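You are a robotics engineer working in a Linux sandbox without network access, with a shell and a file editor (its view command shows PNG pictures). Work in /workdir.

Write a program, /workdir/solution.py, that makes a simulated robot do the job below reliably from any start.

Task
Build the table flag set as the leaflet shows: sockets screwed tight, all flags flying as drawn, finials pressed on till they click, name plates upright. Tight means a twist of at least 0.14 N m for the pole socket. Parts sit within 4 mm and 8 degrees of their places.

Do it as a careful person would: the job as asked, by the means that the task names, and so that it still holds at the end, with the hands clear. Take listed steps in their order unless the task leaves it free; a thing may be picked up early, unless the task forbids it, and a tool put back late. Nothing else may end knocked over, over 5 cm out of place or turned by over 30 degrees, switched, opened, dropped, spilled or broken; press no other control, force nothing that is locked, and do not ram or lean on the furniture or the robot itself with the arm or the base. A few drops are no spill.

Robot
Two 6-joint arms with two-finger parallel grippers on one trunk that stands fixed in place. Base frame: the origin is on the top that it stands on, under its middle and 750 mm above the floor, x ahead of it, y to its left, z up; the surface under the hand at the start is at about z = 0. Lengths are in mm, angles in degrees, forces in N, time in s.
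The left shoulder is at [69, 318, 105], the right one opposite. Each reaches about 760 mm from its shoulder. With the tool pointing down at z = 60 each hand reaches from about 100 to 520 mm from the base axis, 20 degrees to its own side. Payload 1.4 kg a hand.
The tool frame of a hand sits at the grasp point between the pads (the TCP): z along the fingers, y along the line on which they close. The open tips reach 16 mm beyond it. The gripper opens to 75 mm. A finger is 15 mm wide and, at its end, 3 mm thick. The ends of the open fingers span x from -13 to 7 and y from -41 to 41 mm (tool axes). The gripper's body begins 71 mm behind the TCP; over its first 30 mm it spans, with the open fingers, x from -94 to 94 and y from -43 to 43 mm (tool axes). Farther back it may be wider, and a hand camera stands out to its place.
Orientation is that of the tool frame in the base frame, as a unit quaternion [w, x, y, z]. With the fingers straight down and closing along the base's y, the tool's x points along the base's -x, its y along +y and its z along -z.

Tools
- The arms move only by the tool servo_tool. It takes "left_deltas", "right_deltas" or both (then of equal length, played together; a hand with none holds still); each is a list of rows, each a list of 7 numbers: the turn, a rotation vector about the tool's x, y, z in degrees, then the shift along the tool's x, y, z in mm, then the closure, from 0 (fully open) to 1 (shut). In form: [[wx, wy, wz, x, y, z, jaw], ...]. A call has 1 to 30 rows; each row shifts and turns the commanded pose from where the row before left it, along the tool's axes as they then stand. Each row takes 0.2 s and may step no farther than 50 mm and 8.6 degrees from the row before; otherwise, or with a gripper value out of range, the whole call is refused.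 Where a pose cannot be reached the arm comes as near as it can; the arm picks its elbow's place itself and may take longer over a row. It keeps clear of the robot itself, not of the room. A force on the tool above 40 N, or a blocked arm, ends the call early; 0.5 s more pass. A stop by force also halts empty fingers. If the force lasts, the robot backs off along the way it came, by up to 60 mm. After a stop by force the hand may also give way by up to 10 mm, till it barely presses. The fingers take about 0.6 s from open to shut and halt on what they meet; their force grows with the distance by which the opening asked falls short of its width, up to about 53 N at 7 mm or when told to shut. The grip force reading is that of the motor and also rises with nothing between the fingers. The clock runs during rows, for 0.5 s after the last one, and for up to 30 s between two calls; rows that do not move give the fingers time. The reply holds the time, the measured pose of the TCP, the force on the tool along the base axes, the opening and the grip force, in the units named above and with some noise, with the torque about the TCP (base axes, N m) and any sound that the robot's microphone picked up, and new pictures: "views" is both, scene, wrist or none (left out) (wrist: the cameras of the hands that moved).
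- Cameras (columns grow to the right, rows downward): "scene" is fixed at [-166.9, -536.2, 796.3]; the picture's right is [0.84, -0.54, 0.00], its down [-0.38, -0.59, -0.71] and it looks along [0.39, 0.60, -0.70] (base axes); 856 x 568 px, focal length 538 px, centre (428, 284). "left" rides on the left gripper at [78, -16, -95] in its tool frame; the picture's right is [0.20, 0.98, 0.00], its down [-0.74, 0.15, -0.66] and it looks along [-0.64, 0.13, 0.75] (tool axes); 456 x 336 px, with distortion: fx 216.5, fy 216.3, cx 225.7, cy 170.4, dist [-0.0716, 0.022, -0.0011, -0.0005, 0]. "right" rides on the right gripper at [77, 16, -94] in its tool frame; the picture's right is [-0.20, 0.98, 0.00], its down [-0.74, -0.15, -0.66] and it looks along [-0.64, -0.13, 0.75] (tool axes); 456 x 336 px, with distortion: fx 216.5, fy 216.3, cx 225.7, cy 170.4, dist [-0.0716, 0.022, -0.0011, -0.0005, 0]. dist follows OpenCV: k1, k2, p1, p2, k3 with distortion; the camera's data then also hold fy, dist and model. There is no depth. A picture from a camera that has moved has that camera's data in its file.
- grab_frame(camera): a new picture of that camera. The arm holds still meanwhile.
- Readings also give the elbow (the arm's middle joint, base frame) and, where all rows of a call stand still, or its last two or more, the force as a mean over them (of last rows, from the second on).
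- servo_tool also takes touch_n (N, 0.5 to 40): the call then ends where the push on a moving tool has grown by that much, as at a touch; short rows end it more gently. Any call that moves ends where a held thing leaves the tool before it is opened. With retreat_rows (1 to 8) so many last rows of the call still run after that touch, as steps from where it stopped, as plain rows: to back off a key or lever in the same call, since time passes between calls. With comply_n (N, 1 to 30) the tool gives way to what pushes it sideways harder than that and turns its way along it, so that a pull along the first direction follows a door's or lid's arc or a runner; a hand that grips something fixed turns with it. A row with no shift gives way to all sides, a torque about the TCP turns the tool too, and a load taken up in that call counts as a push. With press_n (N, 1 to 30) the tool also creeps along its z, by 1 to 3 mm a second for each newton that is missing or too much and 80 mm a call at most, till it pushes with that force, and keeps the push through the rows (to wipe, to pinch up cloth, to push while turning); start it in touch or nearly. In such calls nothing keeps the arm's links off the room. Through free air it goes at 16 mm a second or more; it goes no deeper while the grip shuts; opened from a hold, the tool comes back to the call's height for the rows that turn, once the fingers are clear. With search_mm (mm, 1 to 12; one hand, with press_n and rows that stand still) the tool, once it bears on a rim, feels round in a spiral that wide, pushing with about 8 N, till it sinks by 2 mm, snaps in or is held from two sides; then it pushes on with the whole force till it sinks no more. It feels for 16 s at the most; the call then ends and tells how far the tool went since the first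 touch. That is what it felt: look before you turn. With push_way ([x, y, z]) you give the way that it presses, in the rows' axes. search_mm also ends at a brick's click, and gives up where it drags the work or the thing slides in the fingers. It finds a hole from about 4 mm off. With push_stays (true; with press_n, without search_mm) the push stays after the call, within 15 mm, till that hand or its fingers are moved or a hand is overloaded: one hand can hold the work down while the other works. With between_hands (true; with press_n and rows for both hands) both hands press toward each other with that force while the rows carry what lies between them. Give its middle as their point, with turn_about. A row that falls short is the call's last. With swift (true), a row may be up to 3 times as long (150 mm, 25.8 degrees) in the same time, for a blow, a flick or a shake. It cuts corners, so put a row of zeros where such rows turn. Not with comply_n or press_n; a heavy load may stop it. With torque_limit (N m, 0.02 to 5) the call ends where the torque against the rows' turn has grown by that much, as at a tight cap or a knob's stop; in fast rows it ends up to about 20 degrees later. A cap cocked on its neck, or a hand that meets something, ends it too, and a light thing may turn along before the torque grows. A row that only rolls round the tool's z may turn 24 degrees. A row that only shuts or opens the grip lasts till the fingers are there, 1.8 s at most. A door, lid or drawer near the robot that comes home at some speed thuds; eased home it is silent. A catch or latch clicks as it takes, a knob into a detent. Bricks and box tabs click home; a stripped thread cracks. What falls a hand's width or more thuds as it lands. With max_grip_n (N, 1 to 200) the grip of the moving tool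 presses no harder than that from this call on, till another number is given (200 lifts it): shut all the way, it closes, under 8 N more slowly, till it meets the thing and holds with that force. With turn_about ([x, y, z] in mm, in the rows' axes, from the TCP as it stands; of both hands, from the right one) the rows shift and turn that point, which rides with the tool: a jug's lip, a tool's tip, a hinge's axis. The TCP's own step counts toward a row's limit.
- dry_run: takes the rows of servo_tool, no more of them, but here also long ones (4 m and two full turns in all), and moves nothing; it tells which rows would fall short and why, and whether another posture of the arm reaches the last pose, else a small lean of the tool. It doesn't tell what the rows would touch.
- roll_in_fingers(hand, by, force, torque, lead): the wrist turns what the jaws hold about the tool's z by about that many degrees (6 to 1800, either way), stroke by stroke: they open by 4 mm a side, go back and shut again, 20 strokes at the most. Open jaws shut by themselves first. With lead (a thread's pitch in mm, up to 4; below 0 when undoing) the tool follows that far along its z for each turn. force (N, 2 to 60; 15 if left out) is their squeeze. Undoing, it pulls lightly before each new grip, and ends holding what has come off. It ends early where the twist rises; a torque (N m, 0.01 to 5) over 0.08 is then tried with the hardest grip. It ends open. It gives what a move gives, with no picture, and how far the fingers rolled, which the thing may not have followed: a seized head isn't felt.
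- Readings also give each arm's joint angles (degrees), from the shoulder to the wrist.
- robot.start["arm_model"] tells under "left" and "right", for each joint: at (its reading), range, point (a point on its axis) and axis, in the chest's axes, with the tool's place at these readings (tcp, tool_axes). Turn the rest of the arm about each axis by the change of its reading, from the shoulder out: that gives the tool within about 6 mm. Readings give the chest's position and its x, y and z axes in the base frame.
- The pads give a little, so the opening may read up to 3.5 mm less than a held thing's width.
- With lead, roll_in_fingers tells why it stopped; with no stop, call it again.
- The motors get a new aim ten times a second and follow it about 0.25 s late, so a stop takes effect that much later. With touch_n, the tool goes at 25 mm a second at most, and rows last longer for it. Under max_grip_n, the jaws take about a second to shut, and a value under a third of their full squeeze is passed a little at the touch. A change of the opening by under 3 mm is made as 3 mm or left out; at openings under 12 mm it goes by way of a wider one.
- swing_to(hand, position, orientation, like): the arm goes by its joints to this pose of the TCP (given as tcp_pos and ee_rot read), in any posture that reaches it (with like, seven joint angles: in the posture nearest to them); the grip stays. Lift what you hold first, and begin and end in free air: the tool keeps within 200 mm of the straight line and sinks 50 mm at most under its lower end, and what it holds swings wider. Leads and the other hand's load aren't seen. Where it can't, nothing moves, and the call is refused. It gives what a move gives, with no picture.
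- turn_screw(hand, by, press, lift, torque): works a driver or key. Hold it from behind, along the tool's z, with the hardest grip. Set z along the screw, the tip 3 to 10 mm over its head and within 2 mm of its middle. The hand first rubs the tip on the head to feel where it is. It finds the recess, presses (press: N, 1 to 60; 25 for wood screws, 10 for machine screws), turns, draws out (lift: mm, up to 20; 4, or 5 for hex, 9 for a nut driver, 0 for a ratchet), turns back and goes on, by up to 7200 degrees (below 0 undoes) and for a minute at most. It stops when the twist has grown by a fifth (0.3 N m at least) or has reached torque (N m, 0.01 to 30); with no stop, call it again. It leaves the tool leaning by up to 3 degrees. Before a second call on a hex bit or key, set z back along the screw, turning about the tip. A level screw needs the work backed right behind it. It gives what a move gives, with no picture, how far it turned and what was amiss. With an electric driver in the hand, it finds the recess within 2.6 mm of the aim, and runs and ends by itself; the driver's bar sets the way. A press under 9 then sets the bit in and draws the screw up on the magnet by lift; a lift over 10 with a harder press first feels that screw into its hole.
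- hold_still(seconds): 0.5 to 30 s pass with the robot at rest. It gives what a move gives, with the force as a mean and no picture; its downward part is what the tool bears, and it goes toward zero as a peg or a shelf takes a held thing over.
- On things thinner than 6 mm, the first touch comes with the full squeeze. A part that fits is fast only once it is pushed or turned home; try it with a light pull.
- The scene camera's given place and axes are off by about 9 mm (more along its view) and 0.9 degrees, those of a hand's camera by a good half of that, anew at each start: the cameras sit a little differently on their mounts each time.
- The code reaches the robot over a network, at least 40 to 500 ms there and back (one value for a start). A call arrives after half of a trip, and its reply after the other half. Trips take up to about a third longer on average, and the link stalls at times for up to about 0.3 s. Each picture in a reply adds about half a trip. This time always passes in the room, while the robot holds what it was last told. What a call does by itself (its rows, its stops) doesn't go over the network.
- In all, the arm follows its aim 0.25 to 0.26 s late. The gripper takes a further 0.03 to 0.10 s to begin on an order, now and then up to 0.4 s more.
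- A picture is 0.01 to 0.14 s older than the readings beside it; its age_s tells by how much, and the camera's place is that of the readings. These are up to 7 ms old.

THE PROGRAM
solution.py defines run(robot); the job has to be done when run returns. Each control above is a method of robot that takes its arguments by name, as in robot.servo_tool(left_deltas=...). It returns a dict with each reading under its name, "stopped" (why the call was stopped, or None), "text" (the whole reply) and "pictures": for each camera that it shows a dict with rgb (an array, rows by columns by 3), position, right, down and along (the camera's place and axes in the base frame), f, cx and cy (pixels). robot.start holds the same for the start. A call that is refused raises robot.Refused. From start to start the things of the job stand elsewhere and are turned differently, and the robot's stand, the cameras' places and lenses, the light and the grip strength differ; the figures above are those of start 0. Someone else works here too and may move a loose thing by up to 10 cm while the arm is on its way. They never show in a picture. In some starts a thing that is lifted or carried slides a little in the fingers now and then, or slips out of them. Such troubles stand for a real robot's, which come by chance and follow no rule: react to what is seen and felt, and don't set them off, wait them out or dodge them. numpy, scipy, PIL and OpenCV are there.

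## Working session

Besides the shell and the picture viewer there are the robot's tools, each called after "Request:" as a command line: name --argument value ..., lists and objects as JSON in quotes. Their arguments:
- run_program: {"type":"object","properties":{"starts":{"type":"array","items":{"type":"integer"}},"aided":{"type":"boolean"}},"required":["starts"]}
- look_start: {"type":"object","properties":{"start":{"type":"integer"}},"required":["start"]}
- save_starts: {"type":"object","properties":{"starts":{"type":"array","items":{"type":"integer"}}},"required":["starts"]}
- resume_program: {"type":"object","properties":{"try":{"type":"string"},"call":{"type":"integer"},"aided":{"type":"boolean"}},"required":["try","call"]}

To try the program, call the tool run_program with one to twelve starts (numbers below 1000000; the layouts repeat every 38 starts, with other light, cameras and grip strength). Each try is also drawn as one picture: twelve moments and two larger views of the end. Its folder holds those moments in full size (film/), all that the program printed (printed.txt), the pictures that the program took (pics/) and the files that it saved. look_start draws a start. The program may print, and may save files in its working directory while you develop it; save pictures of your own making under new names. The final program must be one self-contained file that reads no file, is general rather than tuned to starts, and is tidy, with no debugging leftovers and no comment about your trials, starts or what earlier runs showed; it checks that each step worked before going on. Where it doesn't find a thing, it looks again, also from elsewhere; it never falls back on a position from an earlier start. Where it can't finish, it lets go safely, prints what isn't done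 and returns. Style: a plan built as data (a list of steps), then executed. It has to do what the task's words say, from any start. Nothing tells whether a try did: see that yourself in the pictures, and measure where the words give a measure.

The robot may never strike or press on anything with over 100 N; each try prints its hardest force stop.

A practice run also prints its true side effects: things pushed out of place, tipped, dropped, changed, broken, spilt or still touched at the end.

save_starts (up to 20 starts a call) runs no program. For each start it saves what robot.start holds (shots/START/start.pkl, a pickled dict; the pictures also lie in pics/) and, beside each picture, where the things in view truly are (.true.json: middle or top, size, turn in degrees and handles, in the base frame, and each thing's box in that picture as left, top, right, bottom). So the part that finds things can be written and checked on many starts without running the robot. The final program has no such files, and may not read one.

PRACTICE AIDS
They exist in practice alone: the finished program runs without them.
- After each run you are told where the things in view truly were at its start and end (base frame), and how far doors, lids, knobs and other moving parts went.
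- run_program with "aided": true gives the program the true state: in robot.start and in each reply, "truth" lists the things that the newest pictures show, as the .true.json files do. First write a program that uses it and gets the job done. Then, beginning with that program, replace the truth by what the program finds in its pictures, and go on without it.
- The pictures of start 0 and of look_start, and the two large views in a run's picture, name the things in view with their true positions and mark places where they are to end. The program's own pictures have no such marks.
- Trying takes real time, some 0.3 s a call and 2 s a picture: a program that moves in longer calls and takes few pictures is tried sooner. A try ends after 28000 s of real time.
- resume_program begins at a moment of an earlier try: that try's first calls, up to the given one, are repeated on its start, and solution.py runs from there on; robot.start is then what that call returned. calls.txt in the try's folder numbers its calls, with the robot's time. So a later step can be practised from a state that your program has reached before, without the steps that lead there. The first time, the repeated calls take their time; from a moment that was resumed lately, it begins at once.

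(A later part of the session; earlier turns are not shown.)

View /workdir/v/sc8.png

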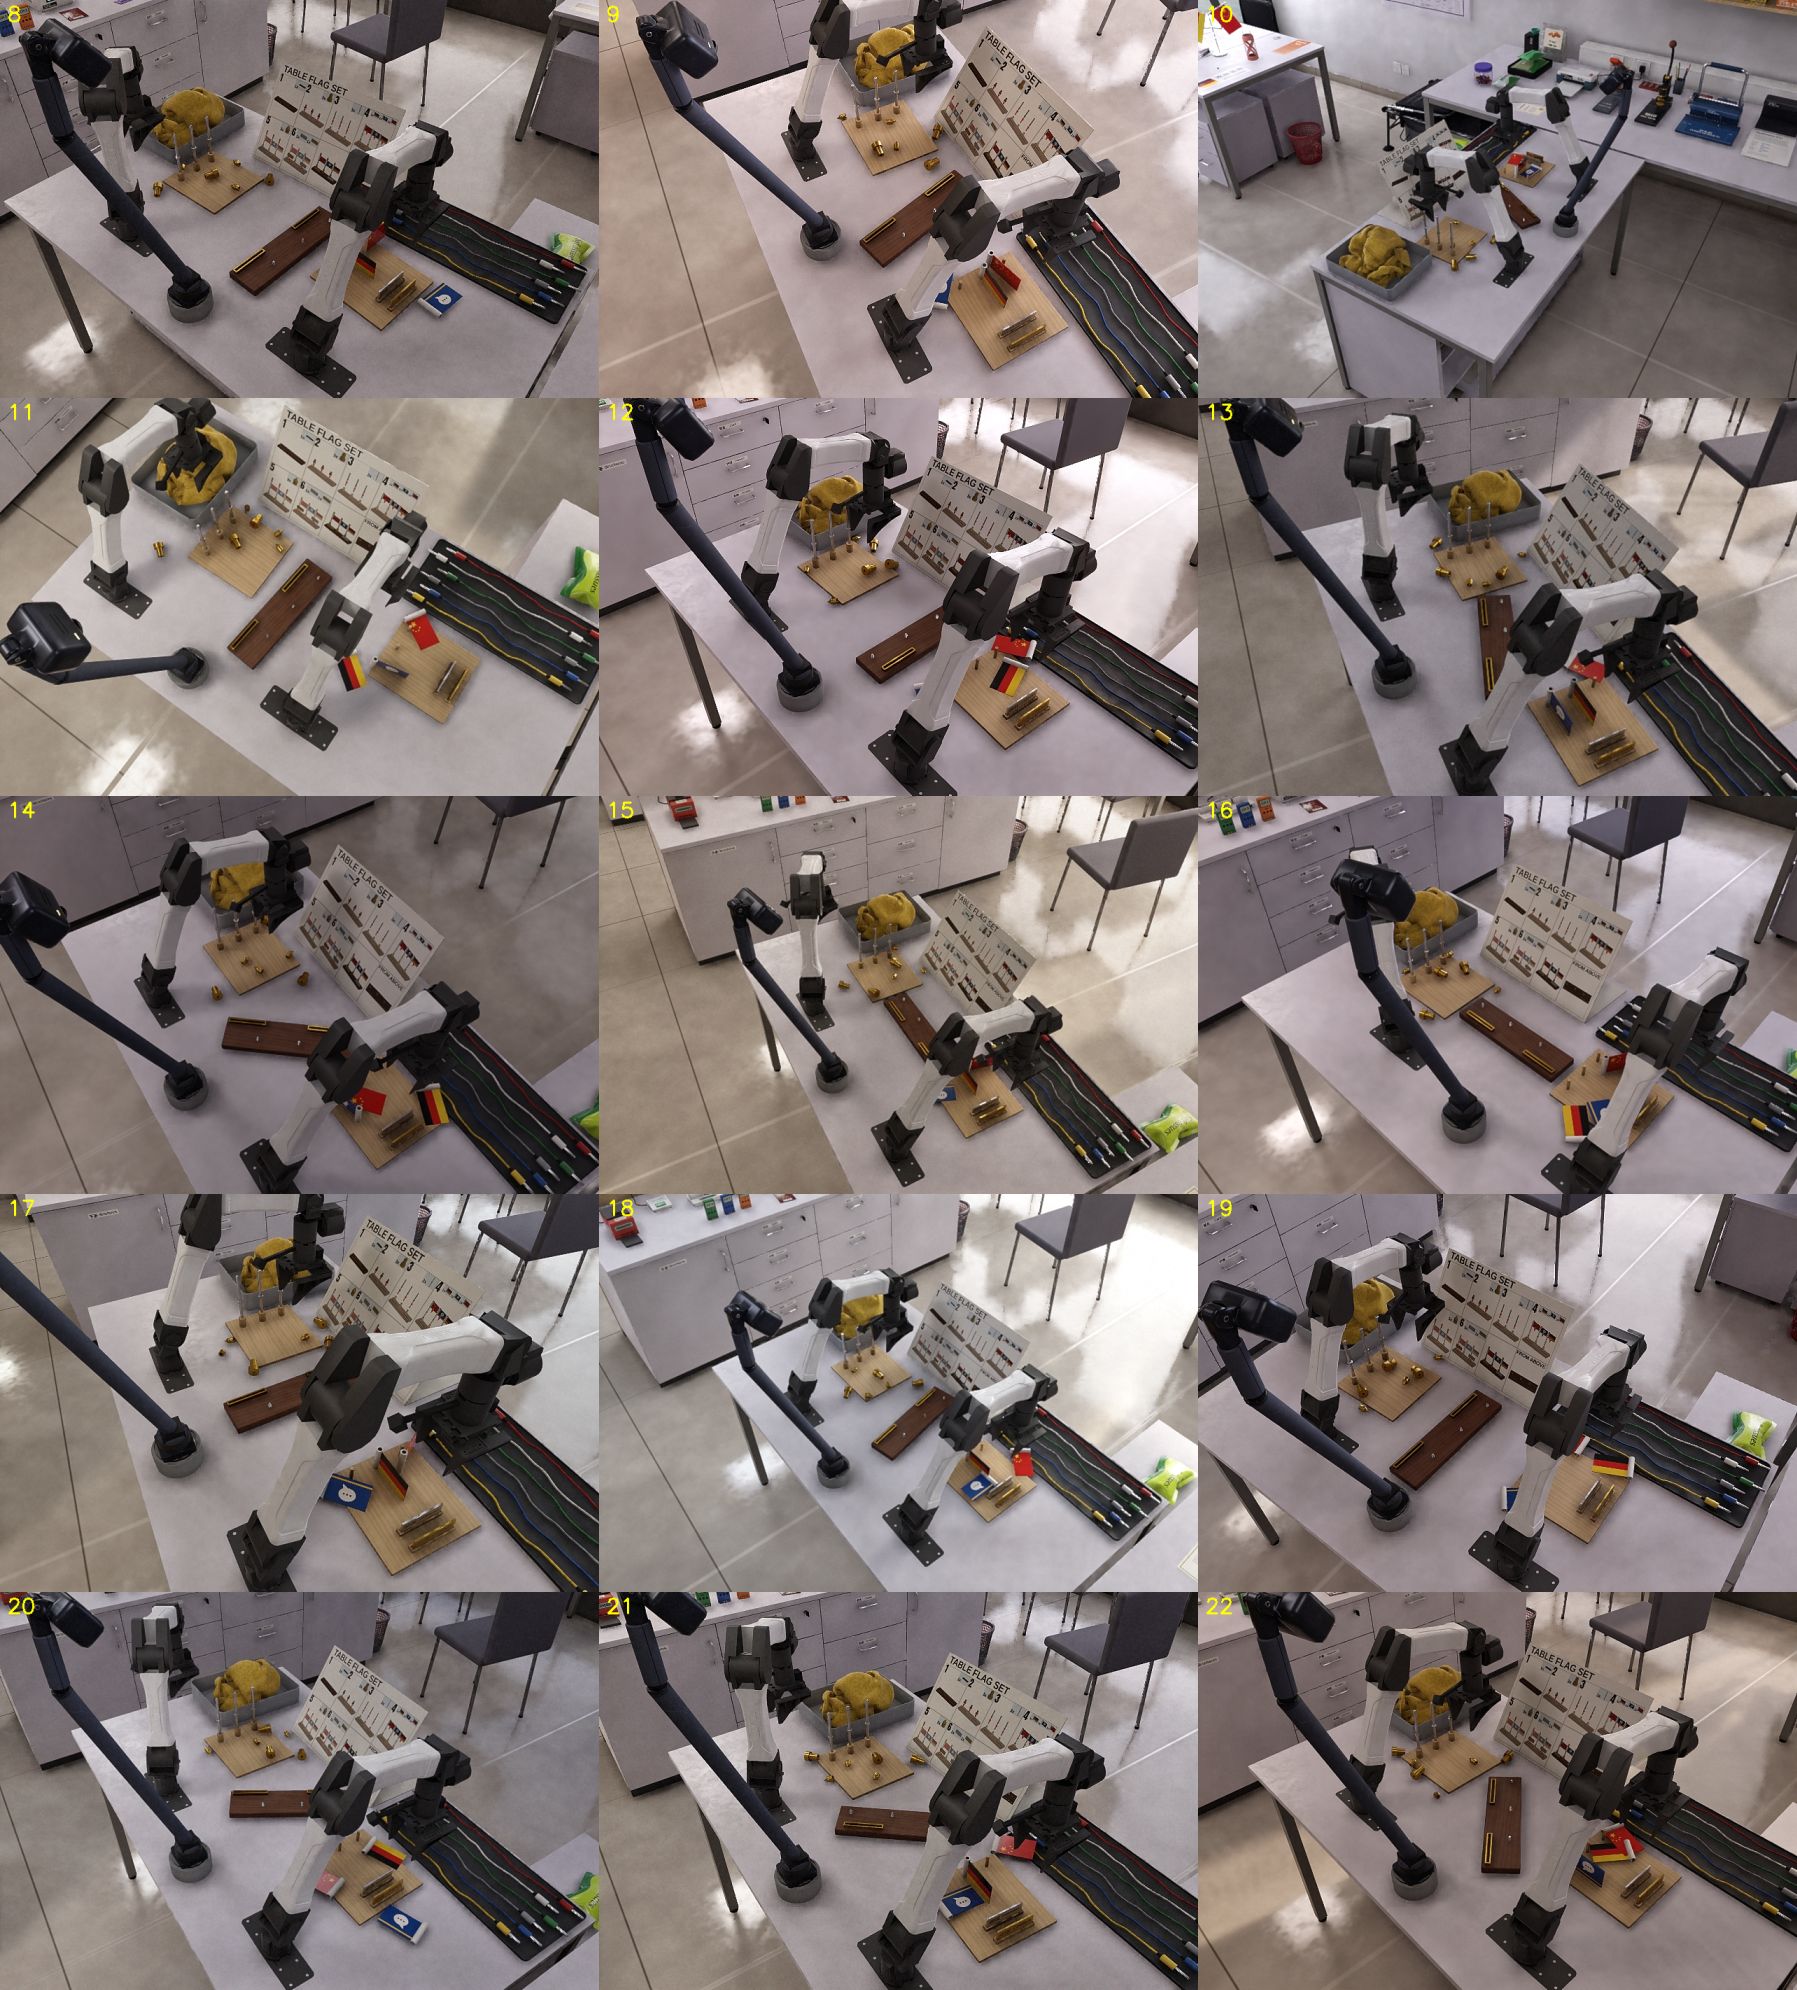

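```bash
cd /workdir; cat > kin.py <<'E'
import numpy as np
from scipy.spatial.transform import Rotation as Rot
def rx(a):
    c,s=np.cos(np.radians(a)),np.sin(np.radians(a)); return np.array([[1,0,0],[0,c,-s],[0,s,c]])
def ry(a):
    c,s=np.cos(np.radians(a)),np.sin(np.radians(a)); return np.array([[c,0,s],[0,1,0],[-s,0,c]])
def rz(a):
    c,s=np.cos(np.radians(a)),np.sin(np.radians(a)); return np.array([[c,-s,0],[s,c,0],[0,0,1]])
def qmat(q): return Rot.from_quat([q[1],q[2],q[3],q[0]]).as_matrix()
def matq(R):
    q=Rot.from_matrix(R).as_quat(); return [float(q[3]),float(q[0]),float(q[1]),float(q[2])]
def rvec(R): return np.degrees(Rot.from_matrix(R).as_rotvec())
def rmat(v): return Rot.from_rotvec(np.radians(v)).as_matrix()
SIDE={'left':1,'right':-1}
G=np.array([60,300,20,105,264,245,60,74,166.3,44,0.])
def canon(hand,j):
    m=-SIDE[hand]; return np.array([m*j[0],j[1],j[3],j[4],m*(j[5]-90),m*j[6]])
def uncanon(hand,q):
    m=-SIDE[hand]; return [float(v) for v in (m*q[0],q[1],0,q[2],q[3],m*q[4]+90,m*q[5])]
def fk(hand,q,G=G):
    R=rz(q[0]); p=np.array([G[0],G[1]*SIDE[hand],G[3]])+R@[G[2],0,0]
    R=R@ry(q[1]); p=p+R@[0,0,G[4]]
    R=R@ry(q[2]); p=p+R@[-G[6],0,G[5]]
    R=R@ry(q[3]); p=p+R@[0,0,G[7]]
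    R=R@rx(q[4])@rz(q[5]); return p+R@[G[9],G[10],G[8]],R
def ik(hand,p,R):
    w=p-R@[G[9],G[10],G[8]]-[G[0],G[1]*SIDE[hand],G[3]]
    q1=np.degrees(np.arctan2(w[1],w[0])); M=rz(-q1)@R
    q5=-np.degrees(np.arcsin(M[1,2])); pit=np.arctan2(M[0,2],M[2,2])
    if pit<-1: pit+=2*np.pi
    q6=np.degrees(np.arctan2(M[1,0],M[1,1]))
    r=np.hypot(w[0],w[1])-G[2]-G[7]*np.sin(pit); z=w[2]-G[7]*np.cos(pit)
    a,b=G[4],np.hypot(G[5],G[6]); c=(r*r+z*z-a*a-b*b)/(2*a*b)
    if abs(c)>1: return None
    e=np.arccos(c); q2=np.arctan2(r,z)-np.arctan2(b*np.sin(e),a+b*np.cos(e)); q3=e+np.arctan2(G[6],G[5])
    return np.array([q1,*np.degrees([q2,q3,pit-q2-q3]),q5,q6])
LO=np.array([-148,-88,2,-88,-88,-118.]); HI=np.array([148,118,175,88,88,118.])
def margin(q): return -99 if q is None else min((q-LO).min(),(HI-q).min())
def tool(yaw=0,tilt=0,side=0): return rz(yaw)@ry(180-tilt)@rx(side)
E
python3 -c "
from kin import *
import pickle
np.set_printoptions(precision=2,suppress=True)
for s in (0,4,8,29):
    d=pickle.load(open(f'shots/{s}/start.pkl','rb'))
    for h in SIDE:
        q=canon(h,d['arm_model'][h]['at']); p,R=fk(h,q)
        print(p-d[h+'_tcp_pos'],rvec(R.T@qmat(d[h+'_ee_rot'])),ik(h,p,R)-q)
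        c=d['pictures'][h]; print('  cam',R.T@(c['position']-d[h+'_tcp_pos']),R.T@c['along'],R.T@c['right'])
for r in (150,200,250,300,350,400,450,500,550):
    print(r,[ (z,int(margin(ik('right',np.array([60+r,-300,z]),tool())))) for z in (10,60,100,150,200,250)])
"
```

```text
[ 0.09  0.05 -0.04] [-0.03  0.03 -0.03] [ 0. -0.  0. -0.  0.  0.]
  cam [ 78.12 -17.41 -94.42] [-0.64  0.13  0.75] [ 0.2   0.98 -0.  ]
[-0.19  0.12 -0.14] [ 0.01  0.02 -0.01] [-0.  0. -0.  0.  0. -0.]
  cam [ 77.62  16.06 -94.33] [-0.64 -0.13  0.75] [-0.2   0.98 -0.  ]
[ 0.07  0.1  -0.08] [-0.07 -0.04 -0.07] [ 0. -0.  0. -0.  0.  0.]
  cam [ 77.15 -15.75 -94.36] [-0.64  0.13  0.75] [ 0.2   0.98 -0.  ]
[-0.1   0.04 -0.19] [0.01 0.08 0.08] [ 0.  0. -0.  0.  0.  0.]
  cam [ 77.82  16.08 -94.87] [-0.64 -0.13  0.75] [-0.2   0.98  0.  ]
[ 0.01  0.02 -0.04] [ 0.    0.08 -0.04] [ 0.  0.  0.  0. -0.  0.]
  cam [ 78.29 -17.15 -94.73] [-0.64  0.13  0.75] [ 0.2   0.98 -0.  ]
[ 0.01 -0.25 -0.  ] [ 0.    0.04 -0.06] [ 0.  0. -0.  0.  0.  0.]
  cam [ 77.95  15.97 -95.07] [-0.64 -0.13  0.75] [-0.2   0.98 -0.  ]
[-0.06 -0.15 -0.11] [ 0.   -0.06  0.05] [ 0. -0.  0. -0.  0.  0.]
  cam [ 76.73 -16.24 -94.39] [-0.64  0.13  0.75] [0.2  0.98 0.  ]
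[ 0.08  0.1  -0.02] [0.08 0.05 0.01] [-0. -0.  0.  0. -0. -0.]
  cam [ 77.77  16.18 -95.23] [-0.64 -0.13  0.75] [-0.2   0.98  0.  ]
150 [(10, 33), (60, 25), (100, 15), (150, 4), (200, -6), (250, -17)]
200 [(10, 39), (60, 27), (100, 17), (150, 6), (200, -4), (250, -16)]
250 [(10, 38), (60, 27), (100, 18), (150, 6), (200, -5), (250, -18)]
300 [(10, 35), (60, 24), (100, 15), (150, 4), (200, -8), (250, -25)]
350 [(10, 30), (60, 20), (100, 11), (150, 0), (200, -16), (250, -99)]
400 [(10, 23), (60, 12), (100, 3), (150, -13), (200, -99), (250, -99)]
450 [(10, 11), (60, -3), (100, -99), (150, -99), (200, -99), (250, -99)]
500 [(10, -99), (60, -99), (100, -99), (150, -99), (200, -99), (250, -99)]
550 [(10, -99), (60, -99), (100, -99), (150, -99), (200, -99), (250, -99)]
```

```bash
cd /workdir; python3 -c "
import pickle,numpy as np
def bp(s,u,v,z=0):
    c=pickle.load(open(f'shots/{s}/start.pkl','rb'))['pictures']['scene']
    d=c['along']+c['right']*(u-c['cx'])/c['f']+c['down']*(v-c['cy'])/c['f']
    return (c['position']+d*(z-c['position'][2])/d[2]).round()
print(bp(0,438,197),bp(4,235,377),bp(4,408,204),bp(7,1037-856,940-568),bp(7,1270-856,820-568),bp(6,434,733-568),bp(6,617,868-568))
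print('mast',bp(0,337,395),bp(6,343,1000-568))
print('tray',bp(0,345,190),bp(0,441,160))
"
cat > xlib.py <<'E'
import pickle,cv2
class X:
    def __init__(s,robot):
        s.r=robot; s.log=[('start',{},robot.start)]; s.last=robot.start
        s.cmd={h:s.pose(h) for h in SIDE}; s.jaw={h:0. for h in SIDE}
    def pose(s,h): return np.array(s.last[h+'_tcp_pos']),qmat(s.last[h+'_ee_rot'])
    def call(s,name,**k):
        r=getattr(s.r,name)(**k); s.log.append((name,k,r))
        if 'left_tcp_pos' in r: s.last=r
        return r
    def rows(s,h,p,R,step=25,deg=6):
        p0,R0=s.cmd[h]; w=rvec(R0.T@R); n=int(max(1,np.ceil(np.linalg.norm(p-p0)/step),np.ceil(np.linalg.norm(w)/deg)))
        out=[]; Rc=R0
        for i in range(n):
            out.append([*map(float,w/n),*map(float,Rc.T@(p-p0)/n),s.jaw[h]]); Rc=Rc@rmat(w/n)
        return out
    def move(s,h,p,R,step=25,deg=6,views='none',**k):
        p=np.array(p,float); rows=s.rows(h,p,R,step,deg)
        while rows:
            r=s.call('servo_tool',**{h+'_deltas':rows[:30]},views=views if len(rows)<=30 else 'none',**k); rows=rows[30:]
            if r['stopped']: print('STOP',r['stopped']); break
        s.cmd[h]=(p,R); pm,Rm=s.pose(h)
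        print(h,'to',p.round(1),'err',(pm-p).round(1),rvec(Rm@R.T).round(1),'F',s.last[h+'_wrist_force'],'w',s.last[h+'_gripper_width'],'t',s.last['clock'])
        return r
    def swing(s,h,p,R):
        p=np.array(p,float); q=ik(h,p,R); print('q',None if q is None else q.round())
        try: r=s.call('swing_to',hand=h,position=[float(v) for v in p],orientation=matq(R),like=uncanon(h,q))
        except s.r.Refused as e: print('refused',e); return
        s.cmd[h]=(p,R); pm,Rm=s.pose(h)
        print(h,'swing',p.round(1),'err',(pm-p).round(1),rvec(Rm@R.T).round(1),r['stopped'],'t',s.last['clock'])
    def grab(s,c,name=None):
        r=s.call('grab_frame',camera=c)
        if name: cv2.imwrite('x_'+name+'.png',r['pictures'][c]['rgb'][...,::-1])
        return r
    def save(s): pickle.dump(s.log,open('log.pkl','wb'))
E
cat > e1.py <<'E'
def run(robot):
    x=X(robot)
    try:
        print(robot.start.get('truth'))
        x.move('left',[188,630,230],tool(60,30))
        x.swing('left',[380,200,230],tool(-20,50))
        r=x.grab('left','leaf1'); print(r.keys()); print(r['text']); print(r.get('truth'))
        x.move('left',[430,170,200],tool(-20,30)); x.grab('left','leaf2')
        x.move('left',[430,130,200],tool(-20,10)); x.grab('left','leaf3')
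        x.move('left',[400,100,130],tool(-20,10)); x.grab('left','leaf4')
        x.move('left',[380,40,110],tool(-20,10)); x.grab('left','leaf5')
        x.move('left',[300,150,120],tool(-20,-10)); x.grab('left','base1')
        x.move('left',[220,270,80],tool(0,0)); x.grab('left','sock1')
        x.move('left',[191,294,45],tool(0,0)); x.grab('left','sock2')
        x.move('left',[220,270,80],tool(0,0))
        x.move('left',[383,310,45],tool(0,0)); x.grab('left','fin1')
        x.move('left',[320,330,100],tool(60,10)); x.grab('left','pole1')
        x.move('left',[300,250,150],tool(0,10))
        x.move('right',[330,-230,150],tool(0,0)); x.grab('right','flags1')
        x.move('right',[280,-180,90],tool(0,0)); x.grab('right','flags2')
        x.move('right',[300,-330,100],tool(60,0)); x.grab('right','plate1')
        x.move('right',[300,-230,100],tool(-60,0)); x.grab('right','plate2')
        x.move('right',[300,-200,150],tool(0,0))
        x.move('right',[330,-120,130],tool(0,0))
        x.move('left',[300,150,170],tool(-90,20)); x.grab('left','grip1')
        x.move('right',[330,-120,130],tool(80,0)); x.grab('left','grip2')
        x.grab('scene','scene')
    finally: x.save()
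E
cat kin.py xlib.py e1.py > solution.py
```

```text
[461. 395.   0.] [506.  76.   0.] [ 511. -340.    0.] [473. 112.   0.] [ 480. -315.    0.] [513. 278.   0.] [ 543. -188.    0.]
mast [-12.  -2.   0.] [ 5. -5.  0.]
tray [277. 550.   0.] [564. 536.   0.]
```

Request:
run_program --starts '[0]' --aided true

```text
start 0: the program ran to its end; ended at 57 s after 38 calls; force stops 0; side effects: none; picture: runs/003_start0/film.png
truly, at the start (base frame, mm): flag set base middle [219.0, 100.0, 17.0], turned -174.0 degrees; flag pole middle [238.0, 465.0, 87.0], turned -90.0 degrees; chinese table flag middle [247.0, -346.0, 4.0], turned -171.0 degrees; flag pole middle [298.0, 465.0, 87.0], turned -90.0 degrees; office flag middle [239.0, -163.0, 12.0], turned -144.0 degrees; flag pole middle [358.0, 465.0, 87.0], turned -90.0 degrees; german table flag middle [376.0, -219.0, 12.0], turned 120.0 degrees; china name plate middle [298.0, -285.0, 25.0], turned 0.0 degrees; germany name plate middle [298.0, -250.0, 25.0], turned 0.0 degrees; pole socket middle [187.0, 399.0, 17.0], turned -153.0 degrees; finial middle [383.0, 323.0, 16.0], turned 55.0 degrees; pole socket middle [174.0, 508.0, 12.0], turned -162.0 degrees; finial middle [202.0, 450.0, 16.0], turned -22.0 degrees; pole socket middle [191.0, 294.0, 16.0], turned 174.0 degrees; finial middle [256.0, 432.0, 16.0], turned -6.0 degrees; yellow lead middle [453.0, -285.0, 7.0]
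truly, at the end (base frame, mm): flag set base middle [219.0, 100.0, 17.0], turned -174.0 degrees; flag pole middle [238.0, 465.0, 87.0], turned -90.0 degrees; chinese table flag middle [247.0, -346.0, 4.0], turned -171.0 degrees; flag pole middle [298.0, 465.0, 87.0], turned -90.0 degrees; office flag middle [239.0, -163.0, 12.0], turned -144.0 degrees; flag pole middle [358.0, 465.0, 87.0], turned -90.0 degrees; german table flag middle [376.0, -219.0, 12.0], turned 120.0 degrees; china name plate middle [298.0, -285.0, 25.0], turned 0.0 degrees; germany name plate middle [298.0, -250.0, 25.0], turned 0.0 degrees; pole socket middle [187.0, 399.0, 17.0], turned -153.0 degrees; finial middle [383.0, 323.0, 16.0], turned 55.0 degrees; pole socket middle [174.0, 508.0, 12.0], turned -162.0 degrees; finial middle [202.0, 450.0, 16.0], turned -22.0 degrees; pole socket middle [191.0, 294.0, 16.0], turned 174.0 degrees; finial middle [256.0, 432.0, 16.0], turned -6.0 degrees; flag board middle [298.0, -195.0, 21.0], turned -90.0 degrees
 38.0], 'yaw': -162.0, 'tilt': 101, 'foot_top_z': [-8.0, 33.0]}, {'name': 'finial', 'centre': [202.0, 450.0, 16.0], 'size': [17.0, 17.0, 28.0], 'yaw': -22.0, 'tilt': 86, 'foot_top_z': [5.0, 28.0]}, {'name': 'pole socket', 'centre': [191.0, 294.0, 16.0], 'size': [28.0, 28.0, 38.0], 'yaw': 174.0, 'tilt': 83, 'foot_top_z': [0.0, 32.0]}, {'name': 'finial', 'centre': [256.0, 432.0, 16.0], 'size': [17.0, 17.0, 28.0], 'yaw': -6.0, 'tilt': 86, 'foot_top_z': [5.0, 28.0]}, {'name': 'yellow lead', 'centre': [453.0, -285.0, 7.0], 'corners': [[453.0, -462.0, 11.0], [453.0, -462.0, 11.0], [453.0, -108.0, 11.0], [453.0, -108.0, 11.0]], 'top_z': 11.0}]
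left to [430. 170. 200.] err [-2.5  0.9  1.3] [-0.3 -0.3 -0.1] F [-7.2, 2.8, -6.2] w 74.9 t 7.3
left to [430. 130. 200.] err [-0.9 10.8  2.6] [-2.3 -5.1 -0.4] F [-0.1, 1.2, 0.7] w 74.9 t 9.3
left to [400. 100. 130.] err [ 3.7  8.  -5.8] [-1.6 -3.6 -0.3] F [9.3, -3.7, 3.7] w 74.9 t 11.3
left to [380.  40. 110.] err [ 1.9 11.  -1.3] [-1.6 -3.8 -0.3] F [-1.0, 2.1, -0.7] w 74.9 t 13.1
left to [300. 150. 120.] err [ 10.2   5.1 -15.6] [-1.3 -5.1 -0.1] F [1.1, -1.2, -0.3] w 74.9 t 15.5
left to [220. 270.  80.] err [ 11.1   6.4 -22.2] [-1.  -4.4  0.1] F [4.5, -2.2, 2.5] w 74.9 t 17.9
left to [191. 294.  45.] err [29.4 -7.7 -1.8] [-1.1 -4.1 -0. ] F [3.2, -1.5, 1.4] w 74.9 t 19.6
left to [220. 270.  80.] err [23.3 -5.9 -0.9] [-1.6 -4.9 -0.3] F [-3.6, 2.0, -2.2] w 74.9 t 21.4
left to [383. 310.  45.] err [26.2 -8.9 14.8] [-1.  -5.2  0.1] F [-7.8, -1.4, -2.2] w 74.9 t 23.6
left to [320. 330. 100.] err [28.2 -7.9  6.6] [-1.8 -5.1 -0.9] F [6.9, 1.2, 1.3] w 74.9 t 27.1
left to [300. 250. 150.] err [20.8 -3.7  3.3] [-1.1 -4.4  0.6] F [1.4, 0.9, -0.3] w 74.9 t 30.5
right to [ 330. -230.  150.] err [ 4.   0.8 -3.3] [0.6 0.2 0.1] F [6.7, 0.1, 2.1] w 74.9 t 32.1
right to [ 280. -180.   90.] err [ 0.1  0.5 -0.8] [0.3 1.1 0.2] F [6.1, 1.6, 2.3] w 74.9 t 34.2
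right to [ 300. -330.  100.] err [ 3.   2.2 -1.4] [ 0.  -0.3 -0.3] F [7.9, -1.1, 1.7] w 74.9 t 37.6
right to [ 300. -230.  100.] err [ 3.  -0.9 -0.9] [ 0.3 -0.   0.3] F [2.7, -2.1, -0.2] w 74.9 t 42.9
right to [ 300. -200.  150.] err [-0.8 -0.8 -0.4] [ 0.2  0.  -1.1] F [-6.9, -3.0, -4.8] w 74.9 t 46.3
right to [ 330. -120.  130.] err [-3.3 -3.1  0. ] [0.1 0.8 0. ] F [-7.6, -6.5, -4.0] w 74.9 t 47.9
left to [300. 150. 170.] err [19.  -3.6  9.7] [-1.6 -5.1  0.6] F [-2.0, 1.7, -3.0] w 74.9 t 51.8
right to [ 330. -120.  130.] err [ 0.7 -0.4 -4.1] [-0.2  1.  -1. ] F [5.8, 3.5, 2.1] w 74.9 t 55.8
```

```bash
cd /workdir; ls runs/003_start0 runs/003_start0/* | head -90 | tr '\n' ' '; ls; head -12 runs/003_start0/calls.txt | cut -c1-250; grep -v "^\[" runs/003_start0/printed.txt | head -30 | cut -c1-600
```

```text
runs/003_start0/calls.txt runs/003_start0/film.png runs/003_start0/log.pkl runs/003_start0/printed.txt runs/003_start0/solution.py runs/003_start0/x_base1.png runs/003_start0/x_fin1.png runs/003_start0/x_flags1.png runs/003_start0/x_flags2.png runs/003_start0/x_grip1.png runs/003_start0/x_grip2.png runs/003_start0/x_leaf1.png runs/003_start0/x_leaf2.png runs/003_start0/x_leaf3.png runs/003_start0/x_leaf4.png runs/003_start0/x_leaf5.png runs/003_start0/x_plate1.png runs/003_start0/x_plate2.png runs/003_start0/x_pole1.png runs/003_start0/x_scene.png runs/003_start0/x_sock1.png runs/003_start0/x_sock2.png  runs/003_start0: calls.txt film film.png log.pkl pics printed.txt solution.py x_base1.png x_fin1.png x_flags1.png x_flags2.png x_grip1.png x_grip2.png x_leaf1.png x_leaf2.png x_leaf3.png x_leaf4.png x_leaf5.png x_plate1.png x_plate2.png x_pole1.png x_scene.png x_sock1.png x_sock2.png  runs/003_start0/film: 00_0s.png 01_5s.png 02_11s.png 03_18s.png 04_24s.png 05_31s.png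 06_31s.png 07_38s.png 08_43s.png 09_52s.png 10_56s.png 11_57s.png  runs/003_start0/pics: 000_left.json 000_left.png 000_right.json 000_right.png 000_scene.json 000_scene.png 004_left.json 004_left.png 006_left.json 006_left.png 008_left.json 008_left.png 011_left.json 011_left.png 013_left.json 013_left.png 015_left.json 015_left.png 018_left.json 018_left.png 020_left.json 020_left.png 024_left.json 024_left.png 026_left.json 026_left.png e1.py
kin.py
mont.py
pics
runs
shots
solution.py
start0
truth.py
v
xlib.py
1 3.1 s servo_tool
2 5.1 s swing_to
3 5.4 s grab_frame
4 7.3 s servo_tool
5 7.6 s grab_frame
6 9.3 s servo_tool
7 9.6 s grab_frame
8 11.3 s servo_tool
9 11.5 s grab_frame
10 13.1 s servo_tool
11 13.4 s grab_frame
12 15.5 s servo_tool
left to [188. 630. 230.] err [ 0.1 -1.8 -6.6] [-1.3  0.5 -0.8] F [0.9, 2.6, -1.1] w 74.9 t 3.1
q [-16. -19. 108.  41.   3.   2.]
left swing [380. 200. 230.] err [ 0.6 -0.8 -1.1] [ 0.1  0.5 -0.5] None t 5.1
dict_keys(['stopped', 'text', 'taken', 'truth', 'pictures'])
taken
left to [430. 170. 200.] err [-2.5  0.9  1.3] [-0.3 -0.3 -0.1] F [-7.2, 2.8, -6.2] w 74.9 t 7.3
left to [430. 130. 200.] err [-0.9 10.8  2.6] [-2.3 -5.1 -0.4] F [-0.1, 1.2, 0.7] w 74.9 t 9.3
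left to [400. 100. 130.] err [ 3.7  8.  -5.8] [-1.6 -3.6 -0.3] F [9.3, -3.7, 3.7] w 74.9 t 11.3
left to [380.  40. 110.] err [ 1.9 11.  -1.3] [-1.6 -3.8 -0.3] F [-1.0, 2.1, -0.7] w 74.9 t 13.1
left to [300. 150. 120.] err [ 10.2   5.1 -15.6] [-1.3 -5.1 -0.1] F [1.1, -1.2, -0.3] w 74.9 t 15.5
left to [220. 270.  80.] err [ 11.1   6.4 -22.2] [-1.  -4.4  0.1] F [4.5, -2.2, 2.5] w 74.9 t 17.9
left to [191. 294.  45.] err [29.4 -7.7 -1.8] [-1.1 -4.1 -0. ] F [3.2, -1.5, 1.4] w 74.9 t 19.6
left to [220. 270.  80.] err [23.3 -5.9 -0.9] [-1.6 -4.9 -0.3] F [-3.6, 2.0, -2.2] w 74.9 t 21.4
left to [383. 310.  45.] err [26.2 -8.9 14.8] [-1.  -5.2  0.1] F [-7.8, -1.4, -2.2] w 74.9 t 23.6
left to [320. 330. 100.] err [28.2 -7.9  6.6] [-1.8 -5.1 -0.9] F [6.9, 1.2, 1.3] w 74.9 t 27.1
left to [300. 250. 150.] err [20.8 -3.7  3.3] [-1.1 -4.4  0.6] F [1.4, 0.9, -0.3] w 74.9 t 30.5
right to [ 330. -230.  150.] err [ 4.   0.8 -3.3] [0.6 0.2 0.1] F [6.7, 0.1, 2.1] w 74.9 t 32.1
right to [ 280. -180.   90.] err [ 0.1  0.5 -0.8] [0.3 1.1 0.2] F [6.1, 1.6, 2.3] w 74.9 t 34.2
right to [ 300. -330.  100.] err [ 3.   2.2 -1.4] [ 0.  -0.3 -0.3] F [7.9, -1.1, 1.7] w 74.9 t 37.6
right to [ 300. -230.  100.] err [ 3.  -0.9 -0.9] [ 0.3 -0.   0.3] F [2.7, -2.1, -0.2] w 74.9 t 42.9
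right to [ 300. -200.  150.] err [-0.8 -0.8 -0.4] [ 0.2  0.  -1.1] F [-6.9, -3.0, -4.8] w 74.9 t 46.3
right to [ 330. -120.  130.] err [-3.3 -3.1  0. ] [0.1 0.8 0. ] F [-7.6, -6.5, -4.0] w 74.9 t 47.9
left to [300. 150. 170.] err [19.  -3.6  9.7] [-1.6 -5.1  0.6] F [-2.0, 1.7, -3.0] w 74.9 t 51.8
right to [ 330. -120.  130.] err [ 0.7 -0.4 -4.1] [-0.2  1.  -1. ] F [5.8, 3.5, 2.1] w 74.9 t 55.8
```

```bash
cd /workdir; cat > show.py <<'E'
import sys,cv2
from mont import mont
# show.py out cols scale files...
out,cols,sc=sys.argv[1],int(sys.argv[2]),float(sys.argv[3])
ims=[]
for f in sys.argv[4:]:
    i=cv2.imread(f)
    if i.shape[1]==456: i=cv2.rotate(i,cv2.ROTATE_180)
    i=cv2.resize(i,None,fx=sc,fy=sc,interpolation=cv2.INTER_CUBIC if sc>1 else cv2.INTER_AREA)
    cv2.putText(i,f.split('/')[-1][:-4],(5,18),0,.6,(0,255,255),1); ims.append(i)
cv2.imwrite(out,mont(ims,cols))
E
R=runs/003_start0; python3 show.py v/a.png 2 2 $R/x_leaf{2,3,4,5}.png; python3 show.py v/b.png 2 2 $R/x_{base1,sock2,fin1,pole1}.png;  python3 show.py v/c.png 2 2 $R/x_{flags1,flags2,plate1,plate2,grip1,grip2}.png
```

```text
(no output)
```

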